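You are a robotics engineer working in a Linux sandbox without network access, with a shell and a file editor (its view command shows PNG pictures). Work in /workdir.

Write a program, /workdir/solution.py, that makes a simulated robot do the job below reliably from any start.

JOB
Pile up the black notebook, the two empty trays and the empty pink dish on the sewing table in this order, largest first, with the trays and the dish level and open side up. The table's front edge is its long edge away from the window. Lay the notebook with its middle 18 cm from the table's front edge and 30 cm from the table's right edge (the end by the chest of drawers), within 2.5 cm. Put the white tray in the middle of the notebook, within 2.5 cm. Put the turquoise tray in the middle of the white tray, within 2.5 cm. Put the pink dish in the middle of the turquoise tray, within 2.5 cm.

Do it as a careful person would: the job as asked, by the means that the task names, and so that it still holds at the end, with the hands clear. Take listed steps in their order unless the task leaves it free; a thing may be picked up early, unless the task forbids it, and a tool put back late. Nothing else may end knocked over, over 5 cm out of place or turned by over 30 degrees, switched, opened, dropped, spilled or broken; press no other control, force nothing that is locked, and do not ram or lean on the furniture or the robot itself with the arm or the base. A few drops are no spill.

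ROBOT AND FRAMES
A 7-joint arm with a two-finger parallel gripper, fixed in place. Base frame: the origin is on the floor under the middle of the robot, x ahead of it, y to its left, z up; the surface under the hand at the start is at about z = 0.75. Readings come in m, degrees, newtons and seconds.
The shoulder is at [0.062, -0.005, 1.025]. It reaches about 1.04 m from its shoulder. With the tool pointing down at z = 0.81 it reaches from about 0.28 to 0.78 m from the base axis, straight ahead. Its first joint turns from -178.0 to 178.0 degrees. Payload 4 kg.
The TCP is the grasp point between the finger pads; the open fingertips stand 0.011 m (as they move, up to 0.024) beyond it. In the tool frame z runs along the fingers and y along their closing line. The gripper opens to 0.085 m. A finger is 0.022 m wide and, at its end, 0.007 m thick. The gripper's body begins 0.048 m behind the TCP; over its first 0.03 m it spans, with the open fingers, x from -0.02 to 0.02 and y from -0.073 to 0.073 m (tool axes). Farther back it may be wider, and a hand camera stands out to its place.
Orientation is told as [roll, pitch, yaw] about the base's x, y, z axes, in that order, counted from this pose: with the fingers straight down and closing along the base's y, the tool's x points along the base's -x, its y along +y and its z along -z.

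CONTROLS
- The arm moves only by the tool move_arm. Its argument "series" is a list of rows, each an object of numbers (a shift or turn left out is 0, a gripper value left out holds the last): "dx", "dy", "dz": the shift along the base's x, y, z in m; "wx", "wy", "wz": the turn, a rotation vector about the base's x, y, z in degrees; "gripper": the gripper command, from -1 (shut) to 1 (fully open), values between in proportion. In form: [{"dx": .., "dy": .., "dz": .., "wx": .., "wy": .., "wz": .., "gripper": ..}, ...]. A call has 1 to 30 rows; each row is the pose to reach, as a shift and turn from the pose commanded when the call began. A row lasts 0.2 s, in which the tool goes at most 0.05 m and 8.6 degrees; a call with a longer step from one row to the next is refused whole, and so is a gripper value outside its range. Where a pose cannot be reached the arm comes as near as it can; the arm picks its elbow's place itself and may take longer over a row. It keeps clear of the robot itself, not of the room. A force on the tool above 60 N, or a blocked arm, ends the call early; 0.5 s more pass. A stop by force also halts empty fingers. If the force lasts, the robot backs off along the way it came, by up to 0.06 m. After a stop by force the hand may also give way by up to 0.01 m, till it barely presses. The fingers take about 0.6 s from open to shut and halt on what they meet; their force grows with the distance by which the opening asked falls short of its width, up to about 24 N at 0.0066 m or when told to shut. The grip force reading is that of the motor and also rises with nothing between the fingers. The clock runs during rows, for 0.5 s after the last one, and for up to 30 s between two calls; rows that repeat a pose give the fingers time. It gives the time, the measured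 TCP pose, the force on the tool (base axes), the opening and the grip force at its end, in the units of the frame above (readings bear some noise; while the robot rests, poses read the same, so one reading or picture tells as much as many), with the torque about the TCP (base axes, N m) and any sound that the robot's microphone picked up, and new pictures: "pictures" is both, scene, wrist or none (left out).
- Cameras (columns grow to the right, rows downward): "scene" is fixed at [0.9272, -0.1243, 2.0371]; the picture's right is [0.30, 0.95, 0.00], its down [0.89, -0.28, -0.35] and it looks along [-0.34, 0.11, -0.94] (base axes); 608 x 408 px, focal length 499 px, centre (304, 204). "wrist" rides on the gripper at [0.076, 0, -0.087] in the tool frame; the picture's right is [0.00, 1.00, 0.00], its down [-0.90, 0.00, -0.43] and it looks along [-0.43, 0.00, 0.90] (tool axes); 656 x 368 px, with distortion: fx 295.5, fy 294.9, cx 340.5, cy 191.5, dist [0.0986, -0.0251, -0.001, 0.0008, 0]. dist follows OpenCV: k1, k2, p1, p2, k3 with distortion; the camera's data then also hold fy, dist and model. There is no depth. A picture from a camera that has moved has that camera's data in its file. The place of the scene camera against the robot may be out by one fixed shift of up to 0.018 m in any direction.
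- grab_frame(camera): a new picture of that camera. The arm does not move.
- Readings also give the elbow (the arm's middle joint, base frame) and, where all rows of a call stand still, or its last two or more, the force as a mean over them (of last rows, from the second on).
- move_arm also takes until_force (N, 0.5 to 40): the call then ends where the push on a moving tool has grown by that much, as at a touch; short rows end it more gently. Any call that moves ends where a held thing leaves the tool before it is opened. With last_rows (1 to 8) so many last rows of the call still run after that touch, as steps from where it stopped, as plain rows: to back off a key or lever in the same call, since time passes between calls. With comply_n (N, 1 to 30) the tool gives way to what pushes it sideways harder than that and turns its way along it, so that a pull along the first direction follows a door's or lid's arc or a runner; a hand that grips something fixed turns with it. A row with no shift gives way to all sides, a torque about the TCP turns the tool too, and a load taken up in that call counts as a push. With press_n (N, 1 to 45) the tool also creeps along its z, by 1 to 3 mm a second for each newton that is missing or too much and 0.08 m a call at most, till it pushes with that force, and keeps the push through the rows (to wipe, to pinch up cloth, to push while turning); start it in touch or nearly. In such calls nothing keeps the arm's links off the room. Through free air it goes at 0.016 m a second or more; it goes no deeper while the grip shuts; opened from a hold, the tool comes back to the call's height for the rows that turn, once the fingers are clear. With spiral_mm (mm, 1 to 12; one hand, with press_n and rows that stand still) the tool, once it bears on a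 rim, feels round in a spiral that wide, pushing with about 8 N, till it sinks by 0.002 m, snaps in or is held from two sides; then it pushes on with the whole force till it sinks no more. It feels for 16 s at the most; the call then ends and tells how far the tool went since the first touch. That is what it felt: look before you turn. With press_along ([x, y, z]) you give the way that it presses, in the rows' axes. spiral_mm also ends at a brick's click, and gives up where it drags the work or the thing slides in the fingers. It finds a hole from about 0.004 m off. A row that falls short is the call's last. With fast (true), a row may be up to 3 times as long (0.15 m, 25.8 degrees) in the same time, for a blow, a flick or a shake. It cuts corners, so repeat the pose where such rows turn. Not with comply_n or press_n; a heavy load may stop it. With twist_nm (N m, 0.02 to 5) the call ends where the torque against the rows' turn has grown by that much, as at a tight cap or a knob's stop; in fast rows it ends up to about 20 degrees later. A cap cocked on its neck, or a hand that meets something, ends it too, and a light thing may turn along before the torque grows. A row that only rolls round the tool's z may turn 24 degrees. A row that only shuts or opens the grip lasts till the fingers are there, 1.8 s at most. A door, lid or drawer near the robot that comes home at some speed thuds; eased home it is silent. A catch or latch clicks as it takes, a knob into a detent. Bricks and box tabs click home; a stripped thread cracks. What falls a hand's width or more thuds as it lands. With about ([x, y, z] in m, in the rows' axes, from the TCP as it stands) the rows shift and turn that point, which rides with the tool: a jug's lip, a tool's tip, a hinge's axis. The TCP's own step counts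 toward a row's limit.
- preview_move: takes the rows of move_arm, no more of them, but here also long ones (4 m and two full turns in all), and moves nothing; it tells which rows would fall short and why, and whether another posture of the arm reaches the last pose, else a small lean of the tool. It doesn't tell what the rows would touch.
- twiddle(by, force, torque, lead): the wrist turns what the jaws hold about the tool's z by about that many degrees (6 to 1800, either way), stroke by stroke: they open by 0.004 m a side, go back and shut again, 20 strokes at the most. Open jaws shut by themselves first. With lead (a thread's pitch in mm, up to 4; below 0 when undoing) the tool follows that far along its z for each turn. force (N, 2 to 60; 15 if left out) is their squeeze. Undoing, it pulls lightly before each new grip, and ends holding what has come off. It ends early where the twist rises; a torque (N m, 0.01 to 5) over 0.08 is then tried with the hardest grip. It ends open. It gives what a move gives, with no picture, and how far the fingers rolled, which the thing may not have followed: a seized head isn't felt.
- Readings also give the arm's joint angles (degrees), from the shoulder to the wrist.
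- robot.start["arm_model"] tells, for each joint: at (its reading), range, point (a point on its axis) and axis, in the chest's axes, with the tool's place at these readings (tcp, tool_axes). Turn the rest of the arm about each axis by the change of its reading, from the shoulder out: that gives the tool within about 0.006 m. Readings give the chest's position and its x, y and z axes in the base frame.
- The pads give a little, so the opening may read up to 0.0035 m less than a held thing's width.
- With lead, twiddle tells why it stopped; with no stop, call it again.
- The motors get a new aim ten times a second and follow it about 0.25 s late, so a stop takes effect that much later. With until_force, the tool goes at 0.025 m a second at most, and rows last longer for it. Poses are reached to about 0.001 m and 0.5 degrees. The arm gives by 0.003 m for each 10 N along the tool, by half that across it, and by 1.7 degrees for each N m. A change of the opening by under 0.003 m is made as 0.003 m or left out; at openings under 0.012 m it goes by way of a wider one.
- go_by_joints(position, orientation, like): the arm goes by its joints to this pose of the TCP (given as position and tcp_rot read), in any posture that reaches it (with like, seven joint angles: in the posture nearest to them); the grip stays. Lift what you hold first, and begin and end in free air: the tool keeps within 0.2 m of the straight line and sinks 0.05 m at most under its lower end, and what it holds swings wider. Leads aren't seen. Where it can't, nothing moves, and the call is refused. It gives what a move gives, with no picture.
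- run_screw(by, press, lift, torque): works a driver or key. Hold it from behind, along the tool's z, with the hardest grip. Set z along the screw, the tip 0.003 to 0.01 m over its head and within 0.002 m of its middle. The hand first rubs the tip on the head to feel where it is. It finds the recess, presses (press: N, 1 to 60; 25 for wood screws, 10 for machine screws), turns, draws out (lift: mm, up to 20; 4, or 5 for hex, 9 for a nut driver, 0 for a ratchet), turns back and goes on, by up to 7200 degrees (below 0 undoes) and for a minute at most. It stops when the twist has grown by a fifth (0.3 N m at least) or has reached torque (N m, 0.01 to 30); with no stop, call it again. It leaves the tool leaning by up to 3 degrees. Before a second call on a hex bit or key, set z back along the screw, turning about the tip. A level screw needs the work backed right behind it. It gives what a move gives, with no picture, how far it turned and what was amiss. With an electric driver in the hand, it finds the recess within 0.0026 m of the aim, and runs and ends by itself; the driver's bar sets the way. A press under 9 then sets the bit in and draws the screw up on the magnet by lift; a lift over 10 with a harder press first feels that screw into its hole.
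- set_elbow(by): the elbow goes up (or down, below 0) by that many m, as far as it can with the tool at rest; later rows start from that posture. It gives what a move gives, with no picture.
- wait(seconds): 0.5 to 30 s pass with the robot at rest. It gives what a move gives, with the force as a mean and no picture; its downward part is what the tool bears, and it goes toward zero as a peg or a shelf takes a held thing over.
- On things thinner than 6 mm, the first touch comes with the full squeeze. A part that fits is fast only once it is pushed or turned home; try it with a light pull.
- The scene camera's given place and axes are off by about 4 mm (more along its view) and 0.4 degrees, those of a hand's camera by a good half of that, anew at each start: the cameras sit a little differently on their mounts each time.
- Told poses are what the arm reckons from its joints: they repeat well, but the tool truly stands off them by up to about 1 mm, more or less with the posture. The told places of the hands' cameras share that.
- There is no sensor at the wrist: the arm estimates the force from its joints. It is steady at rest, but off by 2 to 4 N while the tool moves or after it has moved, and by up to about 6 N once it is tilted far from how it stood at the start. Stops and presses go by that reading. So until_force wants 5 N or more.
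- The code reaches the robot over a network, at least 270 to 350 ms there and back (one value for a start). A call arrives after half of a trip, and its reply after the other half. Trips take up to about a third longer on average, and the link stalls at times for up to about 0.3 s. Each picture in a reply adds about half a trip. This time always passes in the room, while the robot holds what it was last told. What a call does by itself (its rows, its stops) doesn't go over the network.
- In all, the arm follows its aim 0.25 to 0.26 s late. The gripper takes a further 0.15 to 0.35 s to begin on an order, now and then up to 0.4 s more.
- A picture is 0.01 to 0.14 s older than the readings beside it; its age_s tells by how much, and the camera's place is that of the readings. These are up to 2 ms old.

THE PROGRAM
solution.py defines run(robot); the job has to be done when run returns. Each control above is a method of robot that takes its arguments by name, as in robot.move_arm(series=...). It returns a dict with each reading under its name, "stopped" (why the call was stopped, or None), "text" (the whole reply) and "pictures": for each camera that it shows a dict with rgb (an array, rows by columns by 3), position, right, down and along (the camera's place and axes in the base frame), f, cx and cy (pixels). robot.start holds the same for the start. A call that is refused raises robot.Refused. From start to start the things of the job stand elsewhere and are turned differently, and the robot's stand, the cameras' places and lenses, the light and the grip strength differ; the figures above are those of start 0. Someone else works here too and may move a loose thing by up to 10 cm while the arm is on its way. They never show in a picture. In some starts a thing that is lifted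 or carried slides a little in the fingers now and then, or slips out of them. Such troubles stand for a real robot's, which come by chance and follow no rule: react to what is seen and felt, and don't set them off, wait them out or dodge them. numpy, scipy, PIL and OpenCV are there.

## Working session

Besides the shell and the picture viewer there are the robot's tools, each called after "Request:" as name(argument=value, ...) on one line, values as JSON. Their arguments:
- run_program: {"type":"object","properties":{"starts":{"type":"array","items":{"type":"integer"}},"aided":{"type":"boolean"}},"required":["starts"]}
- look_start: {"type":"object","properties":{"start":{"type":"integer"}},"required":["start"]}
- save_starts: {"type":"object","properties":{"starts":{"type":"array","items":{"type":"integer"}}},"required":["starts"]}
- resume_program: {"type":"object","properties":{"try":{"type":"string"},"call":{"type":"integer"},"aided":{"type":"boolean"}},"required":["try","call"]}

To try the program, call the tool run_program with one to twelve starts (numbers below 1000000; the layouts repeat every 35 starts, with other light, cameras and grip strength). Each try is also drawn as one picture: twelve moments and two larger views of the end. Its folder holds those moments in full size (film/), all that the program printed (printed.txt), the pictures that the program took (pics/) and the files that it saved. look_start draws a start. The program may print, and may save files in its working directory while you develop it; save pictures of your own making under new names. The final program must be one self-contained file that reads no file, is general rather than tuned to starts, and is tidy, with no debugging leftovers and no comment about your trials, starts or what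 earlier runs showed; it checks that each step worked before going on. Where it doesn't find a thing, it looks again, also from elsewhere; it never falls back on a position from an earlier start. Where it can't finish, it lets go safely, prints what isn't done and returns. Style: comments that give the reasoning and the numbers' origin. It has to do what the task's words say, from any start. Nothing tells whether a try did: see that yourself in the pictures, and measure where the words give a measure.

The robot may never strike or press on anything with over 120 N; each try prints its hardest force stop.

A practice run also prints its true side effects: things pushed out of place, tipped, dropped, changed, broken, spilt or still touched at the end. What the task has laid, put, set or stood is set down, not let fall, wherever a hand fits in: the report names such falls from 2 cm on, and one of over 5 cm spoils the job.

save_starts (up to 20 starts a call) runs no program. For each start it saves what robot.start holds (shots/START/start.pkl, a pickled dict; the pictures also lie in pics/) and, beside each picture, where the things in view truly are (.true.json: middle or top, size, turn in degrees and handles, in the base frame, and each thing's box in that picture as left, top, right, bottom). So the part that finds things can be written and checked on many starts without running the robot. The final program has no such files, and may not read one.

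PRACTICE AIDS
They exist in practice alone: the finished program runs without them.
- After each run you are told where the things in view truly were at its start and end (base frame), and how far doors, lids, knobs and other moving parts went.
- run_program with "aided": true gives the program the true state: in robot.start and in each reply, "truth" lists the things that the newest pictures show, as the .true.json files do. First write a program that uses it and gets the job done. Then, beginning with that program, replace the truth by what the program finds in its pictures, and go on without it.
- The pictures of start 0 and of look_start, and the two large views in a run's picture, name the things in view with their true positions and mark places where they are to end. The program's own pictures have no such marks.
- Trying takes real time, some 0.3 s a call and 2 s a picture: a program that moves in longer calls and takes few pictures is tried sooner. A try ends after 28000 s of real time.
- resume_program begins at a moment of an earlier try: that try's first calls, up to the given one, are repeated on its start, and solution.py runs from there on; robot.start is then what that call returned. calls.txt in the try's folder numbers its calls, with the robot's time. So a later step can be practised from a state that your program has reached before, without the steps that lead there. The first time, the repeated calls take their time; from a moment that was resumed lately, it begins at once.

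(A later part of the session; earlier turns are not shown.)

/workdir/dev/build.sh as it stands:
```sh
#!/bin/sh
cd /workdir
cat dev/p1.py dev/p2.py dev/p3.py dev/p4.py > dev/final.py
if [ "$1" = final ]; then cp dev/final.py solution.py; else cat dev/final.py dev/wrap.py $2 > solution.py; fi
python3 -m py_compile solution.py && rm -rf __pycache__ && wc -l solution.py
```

```bash
cd /workdir && cat dev/p4.py
```

```text
# -------------------------------------------------------------- where the things are now


class Scene:
    """What is known of the table and the things on it."""

    def __init__(self):
        self.table = None
        self.poses = {}
        self.cast = None
        self.camera_error = np.zeros(3)  # the camera's true place less its told one, tool axes

    @property
    def goal(self):
        return self.table.apply([*GOAL, 0])

    def view(self, snapshot):
        view = View(*snapshot, self.cast, self.camera_error)
        if self.table:  # the machine has a turquoise panel
            lattice = np.meshgrid(*np.linspace(*MACHINE, 8).T)
            view.hide(self.table.apply(np.reshape(lattice, (3, -1)).T))
        return view

    def others(self, thing):
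        return [(other, pose) for other, pose in self.poses.items() if other is not thing]

    def inside_table(self, points):
        """How far the outermost of these points is from the front and the right edge."""
        return self.table.inverse().apply(points)[..., :2].min()

    def levels(self, thing, middle):
        """The heights at which the thing can stand level with its middle at this place."""
        for base in reversed(PILE[:PILE.index(thing)]):
            pose = self.poses.get(base)
            if pose and distance_to(base, pose, middle) < 0:
                nests = (thing, base) == (TURQUOISE, WHITE)
                return [pose.pos[2] + rise for rise in [base.height] + nests * [FLOOR]]
        return [TABLE_Z]

    def measure(self, view, thing, guess):
        """Fit height and tilt too; if the thing stands level, use that for a better fit."""
        free = fit_outline(view, thing, guess, ANY_POSE)
        heights = free.pose.apply(outline(thing)[0])[:, 2]
        for z in self.levels(thing, free.pose.pos):
            # Caught on a neighbour, one side of a tray would be 12 mm or more too high.
            if thing is NOTEBOOK or np.abs(heights - z).max() < 0.007:
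                level = level_pose(free.pose.pos, z, free.pose.yaw)
                return fit_outline(view, thing, level, STANDING)
        return free

    def discover(self, view, thing, guess=None):
        """Fit a thing afresh: near a guess, then on the table and at the pile's heights."""
        rises = (0.0,) if thing is NOTEBOOK else (0.0, 0.017, 0.033)
        guesses = chain([guess], (search(view, thing, self.table, TABLE_Z + r) for r in rises))
        return best_of(self.measure(view, thing, pose) for pose in guesses if pose)

    def follow(self, view, thing):
        """Fit a thing where it was, or afresh if that place is in sight and it isn't there."""
        kept = fit_outline(view, thing, self.poses[thing], STANDING)
        if kept.sure or kept.seen < 0.25:
            return kept
        fresh = self.discover(view, thing, self.poses[thing])
        return fresh if fresh.score > kept.score + 0.15 else kept

    def spot(self, views, thing):
        """Take a missing thing's pose from the distant view that shows most of it."""
        for other, pose in self.others(thing):
            if thing in PILE and other in PILE[PILE.index(thing) + 1:]:
                for view in views:
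                    view.hide(body(other, pose))
        rough = [(view, search(view, thing, self.table, TABLE_Z)) for view in views]
        if thing is CHALK:  # it only has to be kept clear of
            fits = [Fit(pose, 1.0, 1.0) for _, pose in rough if pose]
        else:
            fits = [fit_outline(view, thing, pose, STANDING) for view, pose in rough if pose]
            if not any(fit.good for fit in fits):
                fits = [self.discover(view, thing) for view in views]
        fits = [fit for fit in fits if fit.good]
        if fits:
            self.poses[thing] = max(fits, key=lambda fit: fit.seen * fit.match).pose

    def update(self, view, disturbed=None, held=None):
        """Measure the things near the hand anew, from the top down; returns those seen."""
        seen = []
        for thing, pose in sorted(self.others(held), key=lambda item: -item[1].pos[2]):
            if thing is disturbed:
                fit = self.discover(view, thing, pose)
            elif thing in PILE and distance_to(thing, pose, view.tool.pos) < 0.1:
                fit = self.follow(view, thing)
            else:  # a slanting view from afar would only spoil what is known
                fit = NO_FIT
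            if fit.good:
                self.poses[thing] = fit.pose
                seen.append(thing)
            if fit.good or fit.seen < 0.25 and thing is not disturbed:
                view.hide(body(thing, self.poses[thing]))
        return seen

    @property
    def nested(self):
        """Whether the turquoise tray stands inside the white one."""
        if TURQUOISE not in self.poses:
            return False
        place = self.poses[WHITE].inverse().apply(self.poses[TURQUOISE].pos)
        return apart(place, (0, 0)) < 0.012 and abs(place[2] - FLOOR) < 0.004

    def placed(self, thing):
        """Whether this layer is as the job wants it."""
        pose = self.poses.get(thing)
        if pose is None or pose.tilt > 2:
            return False
        if thing is NOTEBOOK:
            return apart(pose.pos, self.goal) < ALLOWED
        base = self.poses.get(PILE[PILE.index(thing) - 1])
        return bool(base) and apart(pose.pos, base.pos) < ALLOWED and (
            min(abs(pose.pos[2] - z) for z in self.levels(thing, pose.pos)) < 0.004)

    def lowest_wrong(self):
        return next((thing for thing in PILE if not self.placed(thing)), None)


# ----------------------------------------------------------------------------- planning

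# The tool in the thing's frame, the thing in the tool's once it is held, and the opening.
Grasp = namedtuple("Grasp", "tool held opening")


def gap(thing, poses, other, other_pose):
    """The least distance, seen from above, of a thing at any of these poses from another."""
    points = body(other, other_pose)
    return min(distance_to(thing, pose, points).min() for pose in poses)


def finger_room(scene, thing, tool, opening):
    """The least sideways distance of the lowered fingers from the other things."""
    # A finger is 22 mm wide, and about 13 mm thick at the height of a neighbour's rim.
    tips = tool.apply([(x, side * (opening / 2 + y), fingertip(opening)) for side in (1, -1)
                       for x in (-0.011, 0, 0.011) for y in np.linspace(0, 0.013, 6)])
    room = np.inf
    for other, pose in scene.others(thing):
        lower = pose.inverse().apply(tips)[:, 2] < other.height + 0.001
        distance = distance_to(other, pose, tips[lower])
        if other in PILE[1:]:  # a tray is hollow
            distance = np.abs(distance + WALL / 2) - WALL / 2
        room = min(room, distance.min(initial=np.inf))
    return room


def pinch(thing, pose, outward, offset, floor):
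    """The tool that pinches the wall on this side, leaning no more than its reach needs.

    Returns the tool's pose, the held thing's pose in the tool, and the lean; or None.
    """
    along = np.cross(UP, outward)
    wall = outward * (np.array([thing.length, thing.width, 0]) - WALL) / 2 + along * offset
    sense = 1 if 0 <= bearing(pose.rot @ along) % 360 - LOWEST_YAW < 180 else -1
    upright = tool_pose((0, 0, 0), bearing(sense * along)).rot
    away = pose.rot.T @ unit(pose.apply(wall) * FLAT)
    # The wrist leans toward the robot. At a wall that faces the robot it leans across the
    # wall, and the pinch tips the far side up; at any other wall it leans along it.
    across = outward @ away < -0.6
    way = -outward if across else along * np.copysign(1, along @ away)
    for lean in range(0, 40, 2):
        rot = turn(np.cross(way, UP) * lean) @ upright
        # The fingertips' lowest corner stays 1.5 mm over the floor.
        tip = wall + UP * (floor + 0.0015 + 0.011 * np.sin(np.radians(lean)))
        tool = drawn_back(Pose(tip, rot), fingertip(0))
        if in_reach(pose @ tool):
            aligned = drawn_back(Pose(tip, upright if across else rot), fingertip(0))
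            return tool, aligned.inverse(), lean
    return None


def choose_grasp(scene, thing, failed):
    """The best pinch. The costs count in degrees of lean; `failed` holds earlier misses."""
    pose, options = scene.poses[thing], []
    # With the turquoise tray inside, the white one is taken by the walls of both.
    floor = 2 * FLOOR if thing is WHITE and scene.nested else FLOOR
    for outward in np.array([(0, 1, 0), (0, -1, 0), (1, 0, 0), (-1, 0, 0)], float):
        for offset in (0, 0.02, -0.02):
            found = pinch(thing, pose, outward, offset, floor)
            if found is None:
                continue
            local, held, lean = found
            tool = pose @ local
            if not clear_of_machine(tool, scene.table):
                continue
            cost = lean + 200 * abs(offset) + 20 * sum(apart(tool.pos, p) < 0.03 for p in failed)
            # A short wall gives the weight a longer lever, and at the turquoise tray's
            # ends the white tray has no room for a finger.
            cost += abs(outward[0]) * (60 if thing is TURQUOISE else 10)
            # A touch on a wall that overhangs the table could tip the thing off.
            cost += 40 * (scene.inside_table(tool.pos) < 0.01)
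            # The high side of a tipped thing is the free one. And the near wall is no stretch.
            cost -= 60 * (pose.rot @ outward)[2]
            cost += 2 * (pose.rot @ outward @ tool.pos > 0)
            for opening, risk in ((0.02, 0), (0.03, 5), (0.012, 12)):
                cramp = np.clip(0.005 - finger_room(scene, thing, tool, opening), 0, 0.015)
                options.append((cost + risk + 5000 * cramp, Grasp(local, held, opening)))
    if not options:
        raise Unfinished(f"the {thing.name} is out of reach")
    return min(options, key=lambda option: option[0])[1]


def tool_for(pose, held, yaw):
    """The tool that holds a thing at this pose or half a turn from it, near the hand's yaw."""
    def cost(tool):
        tool_yaw = yaw_and_lean(tool)[0]
        return abs(tool_yaw - yaw) + 360 * (abs(tool_yaw - (LOWEST_YAW + 90)) > 100)

    return min((pose @ level_pose((0, 0), 0, half) @ held.inverse() for half in (0, 180)), key=cost)


def free_spot(scene, thing, held, yaw):
    """A near pose on the table that is clear of everything, and of the notebook's way."""
    notebook = scene.poses[NOTEBOOK]
    obstacles = scene.others(thing) + [
        (NOTEBOOK, notebook.shifted(part * (scene.goal - notebook.pos))) for part in (0.5, 1)]
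    options = []
    for point in cells((0.10, 0.56), (0.09, 0.36), 0.03).reshape(-1, 2):
        for angle in (0, 90):
            pose = scene.table @ level_pose(point, 0, angle)
            tool = tool_for(pose, held, yaw)
            if in_reach(tool) and clear_of_machine(tool, scene.table):
                room = min(scene.inside_table(body(thing, pose)) + 0.02,
                           *(gap(thing, [pose], *obstacle) for obstacle in obstacles))
                options.append((min(room, 0.035) - 0.02 * apart(pose.pos, scene.poses[thing].pos),
                                pose))
    merit, pose = max(options, key=lambda option: option[0], default=(-1, None))
    if merit < 0:
        raise Unfinished(f"there is no room to set the {thing.name} aside")
    return pose


def notebook_route(scene):
    """Waypoints for the notebook's middle, and the poses that it passes on them.

    It goes straight, or along a lane that runs with the front edge; 3 cm of room are enough.
    """
    notebook = scene.poses[NOTEBOOK]
    start = scene.table.inverse().apply(notebook.pos)
    routes = [[GOAL]] + [[(x, start[1]), (x, GOAL[1]), GOAL] for x in np.arange(0.12, 0.2, 0.02)]
    options = []
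    for route in routes:
        points = [notebook.pos] + [scene.table.apply([x, y, 0]) for x, y in route]
        swept = [Pose(point, notebook.rot) for a, b in zip(points, points[1:])
                 for point in np.linspace(a, b, 2 + int(apart(a, b) / 0.02))]
        room = sum(min(gap(NOTEBOOK, swept, *other), 0.03) for other in scene.others(NOTEBOOK))
        options.append((room - 0.01 * sum(map(apart, points, points[1:])), points[1:], swept))
    return max(options, key=lambda option: option[0])[1:]


# ------------------------------------------------------------------------------ the work


class Job:
    def __init__(self, robot):
        self.hand = Hand(robot)
        self.scene = Scene()
        self.seen = []  # the things that the last close look showed
        self.failed_pinches = []
        self.failed_nestings = 0

    def look(self):
        return self.scene.view(self.hand.snapshot())

    def travel(self, goal, opening):
        """Take the empty hand to a pose, over the things and round the sewing machine."""
        self.hand.withdraw()
        here, table = self.hand.pose, self.scene.table
        above = drawn_back(goal, max(CRUISE_Z - goal.pos[2], 0))
        poses = path(here, above)
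        if table and not all(clear_of_machine(pose, table) for pose in poses):
            hub = tool_pose(self.scene.goal, 90).at_height(max(here.pos[2], above.pos[2]))
            poses = path(here, hub) + path(hub, above)
        if not self.hand.follow(poses + path(above, goal, 0.02), opening):
            raise Unfinished("the arm was stopped on its way")

    def survey(self, things):
        """Look over the table from above the machine's height, in up to three sweeps."""
        scene = self.scene
        for thing in things:
            scene.poses.pop(thing, None)
        # A picture covers 1 m across the table and 0.4 m along it.
        for x, y, z in ((0.42, -0.08, 1.17), (0.48, 0.02, 1.13), (0.34, -0.14, 1.19)):
            snapshots = []
            for along in (0.28, 0, -0.28):
                tool = tool_pose((x, y + along, z), 90)
                self.travel(tool, OPEN)
                snapshots.append(self.hand.snapshot())
            if scene.table is None:
                scene.cast = white_balance(np.vstack([shot[0]["rgb"] for shot in snapshots]))
                scene.table = find_table([scene.view(shot) for shot in snapshots])
                if scene.table is None:
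                    continue
            views = [scene.view(shot) for shot in snapshots]
            for thing in [thing for thing in things if thing not in scene.poses]:
                scene.spot(views, thing)
            if all(thing in scene.poses for thing in things):
                return
        if scene.table is None:
            raise Unfinished("the table's corner can't be found")
        for thing in things:
            if thing in PILE and thing not in scene.poses:
                raise Unfinished(f"the {thing.name} can't be found")

    def look_at(self, point, yaw=90):
        """A view from 0.18 m over a point, where a whole thing shows above the fingers."""
        inward = np.cross(unit(point * FLAT), UP)
        tools = (drawn_back(tool_pose(point, yaw, inward * lean), 0.18) for lean in range(0, 50, 2))
        tool = next((tool for tool in tools if in_reach(tool)), None)
        if tool is None:
            raise Unfinished("a thing is out of reach")
        for _ in range(10):
            if clear_of_machine(tool, self.scene.table):
                break
            tool = tool.shifted(0.1 * (self.scene.goal - tool.pos) * FLAT)
        self.travel(tool, OPEN)
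        return self.look()

    def locate(self, thing):
        """Measure a thing from close by, following it up if it isn't where it was."""
        for _ in range(4):
            expected = self.scene.poses[thing].pos
            self.seen = self.scene.update(self.look_at(expected), disturbed=thing)
            if thing not in self.seen:
                self.survey([thing])
            elif apart(self.scene.poses[thing].pos, expected) < 0.03:
                return
        raise Unfinished(f"the {thing.name} can't be made out")

    def calibrate(self):
        """Find how the camera sits on its mount, from a tray seen with the hand turned two ways.

        In each view the tray seems off its true place by the camera's error, turned with the
        hand. Its true height is the table's; its true x and y are two more unknowns.
        """
        scene = self.scene
        for thing in (TURQUOISE, PINK, WHITE):
            pose, rows, values = scene.poses[thing], [], []
            for yaw in (180, 90):
                view = self.look_at(pose.pos, yaw)
                fit = fit_outline(view, thing, pose.at_height(TABLE_Z), ANY_HEIGHT)
                if fit.sure:
                    rows.append(np.hstack([view.tool.rot, -np.eye(3)[:, :2]]))
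                    values.append(UP * TABLE_Z - fit.pose.pos)
            if len(rows) == 2:
                error = np.linalg.lstsq(np.vstack(rows), np.hstack(values), rcond=None)[0][:3]
                if np.linalg.norm(error) < 0.016:  # more than that, and the tray was moved
                    scene.camera_error = error
                    return

    def blocker(self, thing):
        """The topmost tray that lies on the thing, or where the thing has to go."""
        scene, pose = self.scene, self.scene.poses[thing]
        needed = notebook_route(scene)[1] if thing is NOTEBOOK else [self.place_for(thing)]
        # No finger fits beside the nested turquoise tray: it goes wherever the white one goes.
        trays = [t for t in PILE[PILE.index(thing) + 1:] if not (t is TURQUOISE and scene.nested)]
        blockers = [other for other in trays
                    if gap(thing, needed, other, scene.poses[other]) < 0.002
                    or gap(thing, [pose], other, scene.poses[other]) < -0.002
                    and scene.poses[other].pos[2] > pose.pos[2]]
        return max(blockers, key=lambda other: scene.poses[other].pos[2], default=None)

    def slide_notebook(self):
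        """Press two fingertips on the notebook and take it along to its place."""
        scene, hand = self.scene, self.hand
        # The fingers are 5 cm to each side of the TCP: both must bear over the table.
        middle = scene.table.inverse().apply(scene.poses[NOTEBOOK].pos)
        spot = scene.table.apply([np.clip(middle[0], 0.065, max(0.24, 0.74 - middle[1])),
                                  middle[1], 0])
        touch_z = TABLE_Z + NOTEBOOK.height + fingertip(OPEN)
        self.travel(tool_pose(spot, 90).at_height(touch_z + 0.015), OPEN)
        if not hand.feel_down_to(touch_z - 0.007) or abs(hand.pose.pos[2] - touch_z) > 0.005:
            return
        if NOTEBOOK not in scene.update(self.look()) or self.blocker(NOTEBOOK):
            return
        if apart(scene.poses[NOTEBOOK].pos, scene.table.apply(middle)) > 0.02:
            return

        # With 10 N the rubber pads hold the cover well, and the table lets it slide.
        hand.follow([hand.pose] * 2, press_n=10)
        # The last waypoint comes twice, to make up for what the notebook lags behind.
        for point in [*notebook_route(scene)[0], scene.goal]:
            shift = (point - scene.poses[NOTEBOOK].pos) * FLAT
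            before = hand.pose.pos
            through = hand.go(hand.pose.shifted(shift), step=0.025, press_n=10)
            expected = scene.poses[NOTEBOOK].shifted((hand.pose.pos - before) * FLAT)
            scene.poses[NOTEBOOK] = expected
            if NOTEBOOK not in scene.update(self.look()) or not through:
                break
        self.locate(NOTEBOOK)

    def place_for(self, thing):
        """The thing's pose on the layer below it."""
        base = PILE[PILE.index(thing) - 1]
        # The dish is wider than the turquoise tray, and is safest across it. The turquoise
        # tray can stand across the white one in the same way, if it won't go in.
        if thing is PINK or thing is TURQUOISE and self.failed_nestings >= 2:
            rise, angle = base.height, 90
        else:
            rise, angle = FLOOR if thing is TURQUOISE else base.height, 0
        return self.scene.poses[base] @ level_pose((0, 0), rise, angle)

    def pick(self, thing):
        """Pinch the thing by a wall; returns its pose in the tool, or None after a miss."""
        scene, hand = self.scene, self.hand
        planned = scene.poses[thing]
        grasp = choose_grasp(scene, thing, self.failed_pinches)
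        self.travel(drawn_back(planned @ grasp.tool, 0.035), grasp.opening)
        # A last look, 2 cm over the rim: it may have been moved in the meantime.
        if thing not in scene.update(self.look()):
            return None
        tool = scene.poses[thing] @ grasp.tool
        if apart(tool.pos, (planned @ grasp.tool).pos) > 0.008:
            return None
        above = drawn_back(tool, 0.03)
        hand.follow([above] * 2 + path(above, tool, 0.005), until_force=8)
        short = (tool.pos - hand.pose.pos) @ tool.rot[:, 2]
        if short < 0.007:  # or else a finger has landed on a rim
            hand.grip(0)
            walls = round(hand.opening / WALL)
            if walls == (2 if thing is WHITE and scene.nested else 1):
                return grasp.held.shifted(UP * short)
            hand.grip(grasp.opening)
        self.failed_pinches.append(tool.pos)
        return None

    def check_hold(self, thing, held):
        """The thing's pose in the tool as the camera sees it now, or None if it is lost."""
        if not self.hand.pinching:
            return None
        view = self.look()
        pads = held.inverse().apply([0, 0, fingertip(0) - 0.005])
        fit = best_of(fit_outline(view, thing, view.tool @ held.shifted([along, 0, 0]), IN_HAND, pads)
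                      for along in (0, 0.012, -0.012, 0.024, -0.024))
        pose = fit.pose if fit.good else view.tool @ held
        self.scene.poses[thing] = pose
        view.hide(body(thing, pose))
        self.scene.update(view, held=thing)
        return view.tool.inverse() @ pose

    def carry(self, thing, held, spot, clearance, offset, tolerance):
        """Bring the held thing level over a spot (None: the pile), offset in the tool's axes.

        It passes only just over the other things, since it may slip out. Its seat in the
        fingers and the pile are measured anew after each leg. Returns that seat, or None.
        """
        scene, hand = self.scene, self.hand
        corrections = 0
        for _ in range(16):
            z = max(body(*other)[:, 2].max() for other in scene.others(thing)) + clearance
            pose = (spot or self.place_for(thing)).at_height(z)
            tool = tool_for(pose, held, yaw_and_lean(hand.pose)[0]) @ Pose(offset, np.eye(3))
            error = (body(thing, tool @ held) - body(thing, hand.pose @ held)) * [1, 1, 0.4]
            error = np.linalg.norm(error, axis=1).max()
            corrections += error < 0.01
            if error < tolerance or corrections > 3:
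                return held
            lift = z - body(thing, hand.pose @ held)[:, 2].min()
            if lift > 0.006:
                poses = path(hand.pose, hand.pose.shifted(UP * lift), 0.01)
            else:  # gently, at 0.125 m and 25 degrees a second
                poses = path(hand.pose, tool, 0.025, 5.0, held.pos)[:7]
            if not hand.follow(poses) and hand.pinching:
                raise Unfinished(f"the arm was stopped while it carried the {thing.name}")
            scene.poses[thing] = hand.pose @ held
            held = self.check_hold(thing, held)
            if held is None:
                return None
        raise Unfinished(f"the {thing.name} can't be brought to its place")

    def deliver(self, thing, held, aside):
        """Carry the held thing to the pile or aside and lower it; False if it slips out."""
        scene, hand = self.scene, self.hand
        spot = None
        if not aside:
            # From 2 cm short of the pile the camera sees its far end past the held thing.
            held = self.carry(thing, held, None, 0.010, np.array([-0.02, 0, 0]), 0.008)
            aside = not all(map(scene.placed, PILE[:PILE.index(thing)])) or self.blocker(thing)
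        if held and aside:
            spot = free_spot(scene, thing, held, yaw_and_lean(hand.pose)[0])
            held = self.carry(thing, held, spot, 0.010, np.zeros(3), 0.008)
        if held is None:
            return False
        # Nested, the turquoise tray has 2 mm to spare at each end and 7 mm at each side.
        # It goes 4 mm toward the far side, which leaves room for the outer finger.
        nesting = thing is TURQUOISE and spot is None
        offset = nesting * np.array([0, np.copysign(0.004, held.pos[1]), 0])
        for _ in range(3):
            held = self.carry(thing, held, spot, 0.004, offset, 0.001 if nesting else 0.004)
            if held is None:
                return False
            hand.feel_down_to(hand.pose.pos[2] - (hand.pose @ held).pos[2] + TABLE_Z - 0.005)
            held = self.check_hold(thing, held)
            if held is None:
                return False
            # Caught on a rim, a corner would be 14 mm too high.
            highest = scene.poses[thing].apply(outline(thing)[0])[:, 2].max()
            if highest < (spot or self.place_for(thing)).pos[2] + 0.008:
                break
        return True

    def move(self, thing, aside=False):
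        """Take a tray to its place in the pile or out of the way, and see how it ended up."""
        scene = self.scene
        held = self.pick(thing)
        if held is None:
            return
        loaded = thing is WHITE and scene.nested
        if loaded:
            del scene.poses[TURQUOISE]
        delivered = self.deliver(thing, held, aside)
        if not delivered:
            print(f"The {thing.name} slipped out of the fingers.")
            pose = scene.poses[thing]
            scene.poses[thing] = level_pose(pose.pos, scene.levels(thing, pose.pos)[0], pose.yaw)
        if loaded:
            scene.poses[TURQUOISE] = scene.poses[WHITE].shifted(UP * FLOOR)
        self.hand.grip(0.012)  # any wider, and the outer finger would shove the tray below
        self.locate(thing)
        if delivered and not aside and thing is TURQUOISE and not scene.placed(thing):
            self.failed_nestings += 1

    def pile_up(self):
        scene = self.scene
        self.hand.unwind((0.42, -0.08, 1.17))
        self.survey(PILE + (CHALK,))
        self.calibrate()
        for _ in range(40):
            # The job is done when one picture shows all four, each as it should be.
            thing = scene.lowest_wrong() or next((t for t in PILE if t not in self.seen), None)
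            if thing is None:
                return
            self.locate(thing)
            if scene.lowest_wrong() is not thing:
                continue
            blocker = self.blocker(thing)
            if blocker:
                self.locate(blocker)
                self.move(blocker, aside=True)
            elif thing is NOTEBOOK:
                self.slide_notebook()
            else:
                self.move(thing)
        raise Unfinished("too many attempts have failed")

    def let_go(self):
        """Set down whatever is held where it is, and take the hand clear."""
        if self.hand.pinching:
            self.hand.feel_down_to(TABLE_Z + fingertip(0))
            self.hand.grip(0.012)
        self.hand.withdraw()


def run(robot):
    job = Job(robot)
    try:
        job.pile_up()
        print("The pile is done.")
    except (Unfinished, robot.Refused) as trouble:
        wrong = job.scene.lowest_wrong()
        left = ", ".join(t.name for t in PILE[PILE.index(wrong):]) if wrong else "the last check"
        print(f"Stopped, because {trouble}. Not done: {left}.")
        with suppress(Unfinished, robot.Refused):
            job.let_go()
```

```bash
cd /workdir && dev/build.sh dev && ls runs | tail -3
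```

```text
1198 solution.py
007_start12
008_start12
009_start12
```

Request:
run_program(starts=[12,1,6], aided=true)

```text
start 12: the program ran to its end; ended at 152 s after 105 calls; force stops 0; side effects: none; picture: runs/010_start12/film.png
truly, at the start (base frame, m): notebook middle [0.35, 0.372, 0.756], turned -90.0 degrees; front of the sewing table top [0.355, 0.6, 0.75], turned -90.0 degrees; clip tray middle [0.753, -0.027, 0.759], turned -90.0 degrees; bobbin tray middle [0.633, -0.087, 0.758], turned -90.0 degrees; clip tray top [0.753, -0.027, 0.753], turned -90.0 degrees; button dish middle [0.471, -0.16, 0.762], turned -90.0 degrees
truly, at the end (base frame, m): notebook middle [0.414, 0.046, 0.756], turned -90.0 degrees; front of the sewing table top [0.355, 0.6, 0.75], turned -90.0 degrees; clip tray middle [0.416, 0.038, 0.772], turned -180.0 degrees; bobbin tray middle [0.416, 0.045, 0.775], turned 1.0 degrees; clip tray top [0.416, 0.038, 0.766], turned -180.0 degrees; button dish middle [0.416, 0.045, 0.795], turned -179.0 degrees; tailor's chalk middle [0.531, 0.18, 0.753], turned -90.0 degrees; handwheel middle [0.7, 0.257, 0.984], turned to 0.0 degrees (shut 0.0, open 360.0); stitch length dial middle [0.615, 0.339, 0.9], turned to 60.0 degrees (shut 0.0, open 120.0); power switch middle [0.65, 0.266, 0.796], turned to 24.0 degrees (shut 0.0, open 24.0); stitch dial middle [0.633, 0.339, 0.984], turned to 0.0 degrees (shut 0.0, open 120.0); bobbin winder switch middle [0.681, 0.319, 1.047], slid to 0.0 (shut 0.0, open 0.007); bobbin winder spindle middle [0.692, 0.318, 1.05], turned to 0.0 degrees (shut 0.0, open 360.0)
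truly, parts that move: bobbin winder switch slides from 0 (shut) to 7 (open) mm: 0 at the start, 0 to 0 on the way, 0 at the end; stitch dial turns from 0 (shut) to 120 (open) degrees: 0 at the start, 0 to 0 on the way, 0 at the end; bobbin winder spindle turns from 0 (shut) to 360 (open) degrees: 0 at the start, 0 to 0 on the way, 0 at the end; handwheel turns from 0 (shut) to 360 (open) degrees: 0 at the start, 0 to 0 on the way, 0 at the end; stitch length dial turns from 0 (shut) to 120 (open) degrees: 60 at the start, 60 to 60 on the way, 60 at the end; speed slider slides from 0 (shut) to 42 (open) mm: 0 at the start, 0 to 0 on the way, 0 at the end; power switch turns from 0 (shut) to 24 (open) degrees: 24 at the start, 24 to 24 on the way, 24 at the end; accessory drawer slides from 0 (shut) to 56 (open) mm: 0 at the start, 0 to 0 on the way, 0 at the end
The pile is done.

start 1: the program ran to its end; ended at 172 s after 100 calls; force stops 0; side effects: none; picture: runs/010_start1/film.png
truly, at the start (base frame, m): notebook middle [0.52, 0.313, 0.756], turned -90.0 degrees; front of the sewing table top [0.455, 0.55, 0.75], turned -90.0 degrees; clip tray middle [0.736, 0.068, 0.759], turned -90.0 degrees; bobbin tray middle [0.678, -0.176, 0.758], turned -90.0 degrees; clip tray top [0.736, 0.068, 0.753], turned -90.0 degrees; button dish middle [0.515, -0.199, 0.762], turned -90.0 degrees; stitch dial middle [0.733, 0.289, 0.984], turned to 0.0 degrees (shut 0.0, open 120.0); stitch length dial middle [0.715, 0.289, 0.9], turned to 60.0 degrees (shut 0.0, open 120.0); tailor's chalk middle [0.631, 0.13, 0.753], turned -90.0 degrees; bobbin winder switch middle [0.781, 0.269, 1.047], slid to 0.0 (shut 0.0, open 0.007); handwheel middle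 [0.8, 0.207, 0.984], turned to 0.0 degrees (shut 0.0, open 360.0); power switch middle [0.75, 0.216, 0.796], turned to 24.0 degrees (shut 0.0, open 24.0); sewing machine middle [0.757, 0.437, 0.92], turned -90.0 degrees
truly, at the end (base frame, m): notebook middle [0.514, -0.007, 0.756], turned -90.0 degrees; front of the sewing table top [0.455, 0.55, 0.75], turned -90.0 degrees; clip tray middle [0.514, -0.014, 0.772], turned 0.0 degrees; bobbin tray middle [0.514, -0.009, 0.775], turned 0.0 degrees; clip tray top [0.514, -0.014, 0.766], turned 0.0 degrees; button dish middle [0.514, -0.008, 0.795], turned 180.0 degrees; tailor's chalk middle [0.631, 0.13, 0.753], turned -90.0 degrees; handwheel middle [0.8, 0.207, 0.984], turned to 0.0 degrees (shut 0.0, open 360.0); stitch length dial middle [0.715, 0.289, 0.9], turned to 60.0 degrees (shut 0.0, open 120.0); power switch middle [0.75, 0.216, 0.796], turned to 24.0 degrees (shut 0.0, open 24.0); stitch dial middle [0.733, 0.289, 0.984], turned to 0.0 degrees (shut 0.0, open 120.0); bobbin winder switch middle [0.781, 0.269, 1.047], slid to 0.0 (shut 0.0, open 0.007)
truly, parts that move: stitch dial turns from 0 (shut) to 120 (open) degrees: 0 at the start, 0 to 0 on the way, 0 at the end; stitch length dial turns from 0 (shut) to 120 (open) degrees: 60 at the start, 60 to 60 on the way, 60 at the end; bobbin winder switch slides from 0 (shut) to 7 (open) mm: 0 at the start, 0 to 0 on the way, 0 at the end; handwheel turns from 0 (shut) to 360 (open) degrees: 0 at the start, 0 to 0 on the way, 0 at the end; power switch turns from 0 (shut) to 24 (open) degrees: 24 at the start, 24 to 24 on the way, 24 at the end; accessory drawer slides from 0 (shut) to 56 (open) mm: 0 at the start, 0 to 0 on the way, 0 at the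 end
The pile is done.

start 6: the program ran to its end; ended at 268 s after 169 calls; force stops 0; side effects: none; picture: runs/010_start6/film.png
truly, at the start (base frame, m): notebook middle [0.486, 0.34, 0.756], turned -90.0 degrees; front of the sewing table top [0.455, 0.5, 0.75], turned -90.0 degrees; clip tray middle [0.861, -0.172, 0.759], turned -90.0 degrees; bobbin tray middle [0.689, -0.08, 0.758], turned -90.0 degrees; clip tray top [0.861, -0.172, 0.753], turned -90.0 degrees; button dish middle [0.395, -0.272, 0.762], turned -90.0 degrees; tailor's chalk middle [0.631, 0.08, 0.753], turned -90.0 degrees; handwheel middle [0.8, 0.157, 0.984], turned to 0.0 degrees (shut 0.0, open 360.0); stitch dial middle [0.733, 0.239, 0.984], turned to 0.0 degrees (shut 0.0, open 120.0); stitch length dial middle [0.715, 0.239, 0.9], turned to 60.0 degrees (shut 0.0, open 120.0); bobbin winder switch middle [0.781, 0.219, 1.047], slid to 0.0 (shut 0.0, open 0.007); bobbin winder spindle middle [0.792, 0.218, 1.05], turned to 0.0 degrees (shut 0.0, open 360.0)
truly, at the end (base frame, m): notebook middle [0.514, -0.058, 0.756], turned -90.0 degrees; front of the sewing table top [0.455, 0.5, 0.75], turned -90.0 degrees; clip tray middle [0.516, -0.061, 0.772], turned 0.0 degrees; bobbin tray middle [0.516, -0.065, 0.775], turned 0.0 degrees; clip tray top [0.516, -0.061, 0.766], turned 0.0 degrees; button dish middle [0.523, -0.238, 0.762], turned -90.0 degrees
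truly, parts that move: handwheel turns from 0 (shut) to 360 (open) degrees: 0 at the start, 0 to 0 on the way, 0 at the end; stitch dial turns from 0 (shut) to 120 (open) degrees: 0 at the start, 0 to 0 on the way, 0 at the end; stitch length dial turns from 0 (shut) to 120 (open) degrees: 60 at the start, 60 to 60 on the way, 60 at the end; bobbin winder switch slides from 0 (shut) to 7 (open) mm: 0 at the start, 0 to 0 on the way, 0 at the end; bobbin winder spindle turns from 0 (shut) to 360 (open) degrees: 0 at the start, 0 to 0 on the way, 0 at the end; speed slider slides from 0 (shut) to 42 (open) mm: 0 at the start, 0 to 0 on the way, 0 at the end; power switch turns from 0 (shut) to 24 (open) degrees: 24 at the start, 24 to 24 on the way, 24 at the end; accessory drawer slides from 0 (shut) to 56 (open) mm: 0 at the start, 0 to 0 on the way, 0 at the end
The white tray slipped out of the fingers.
The white tray slipped out of the fingers.
Stopped, because the turquoise tray can't be made out. Not done: turquoise tray, pink dish.
```

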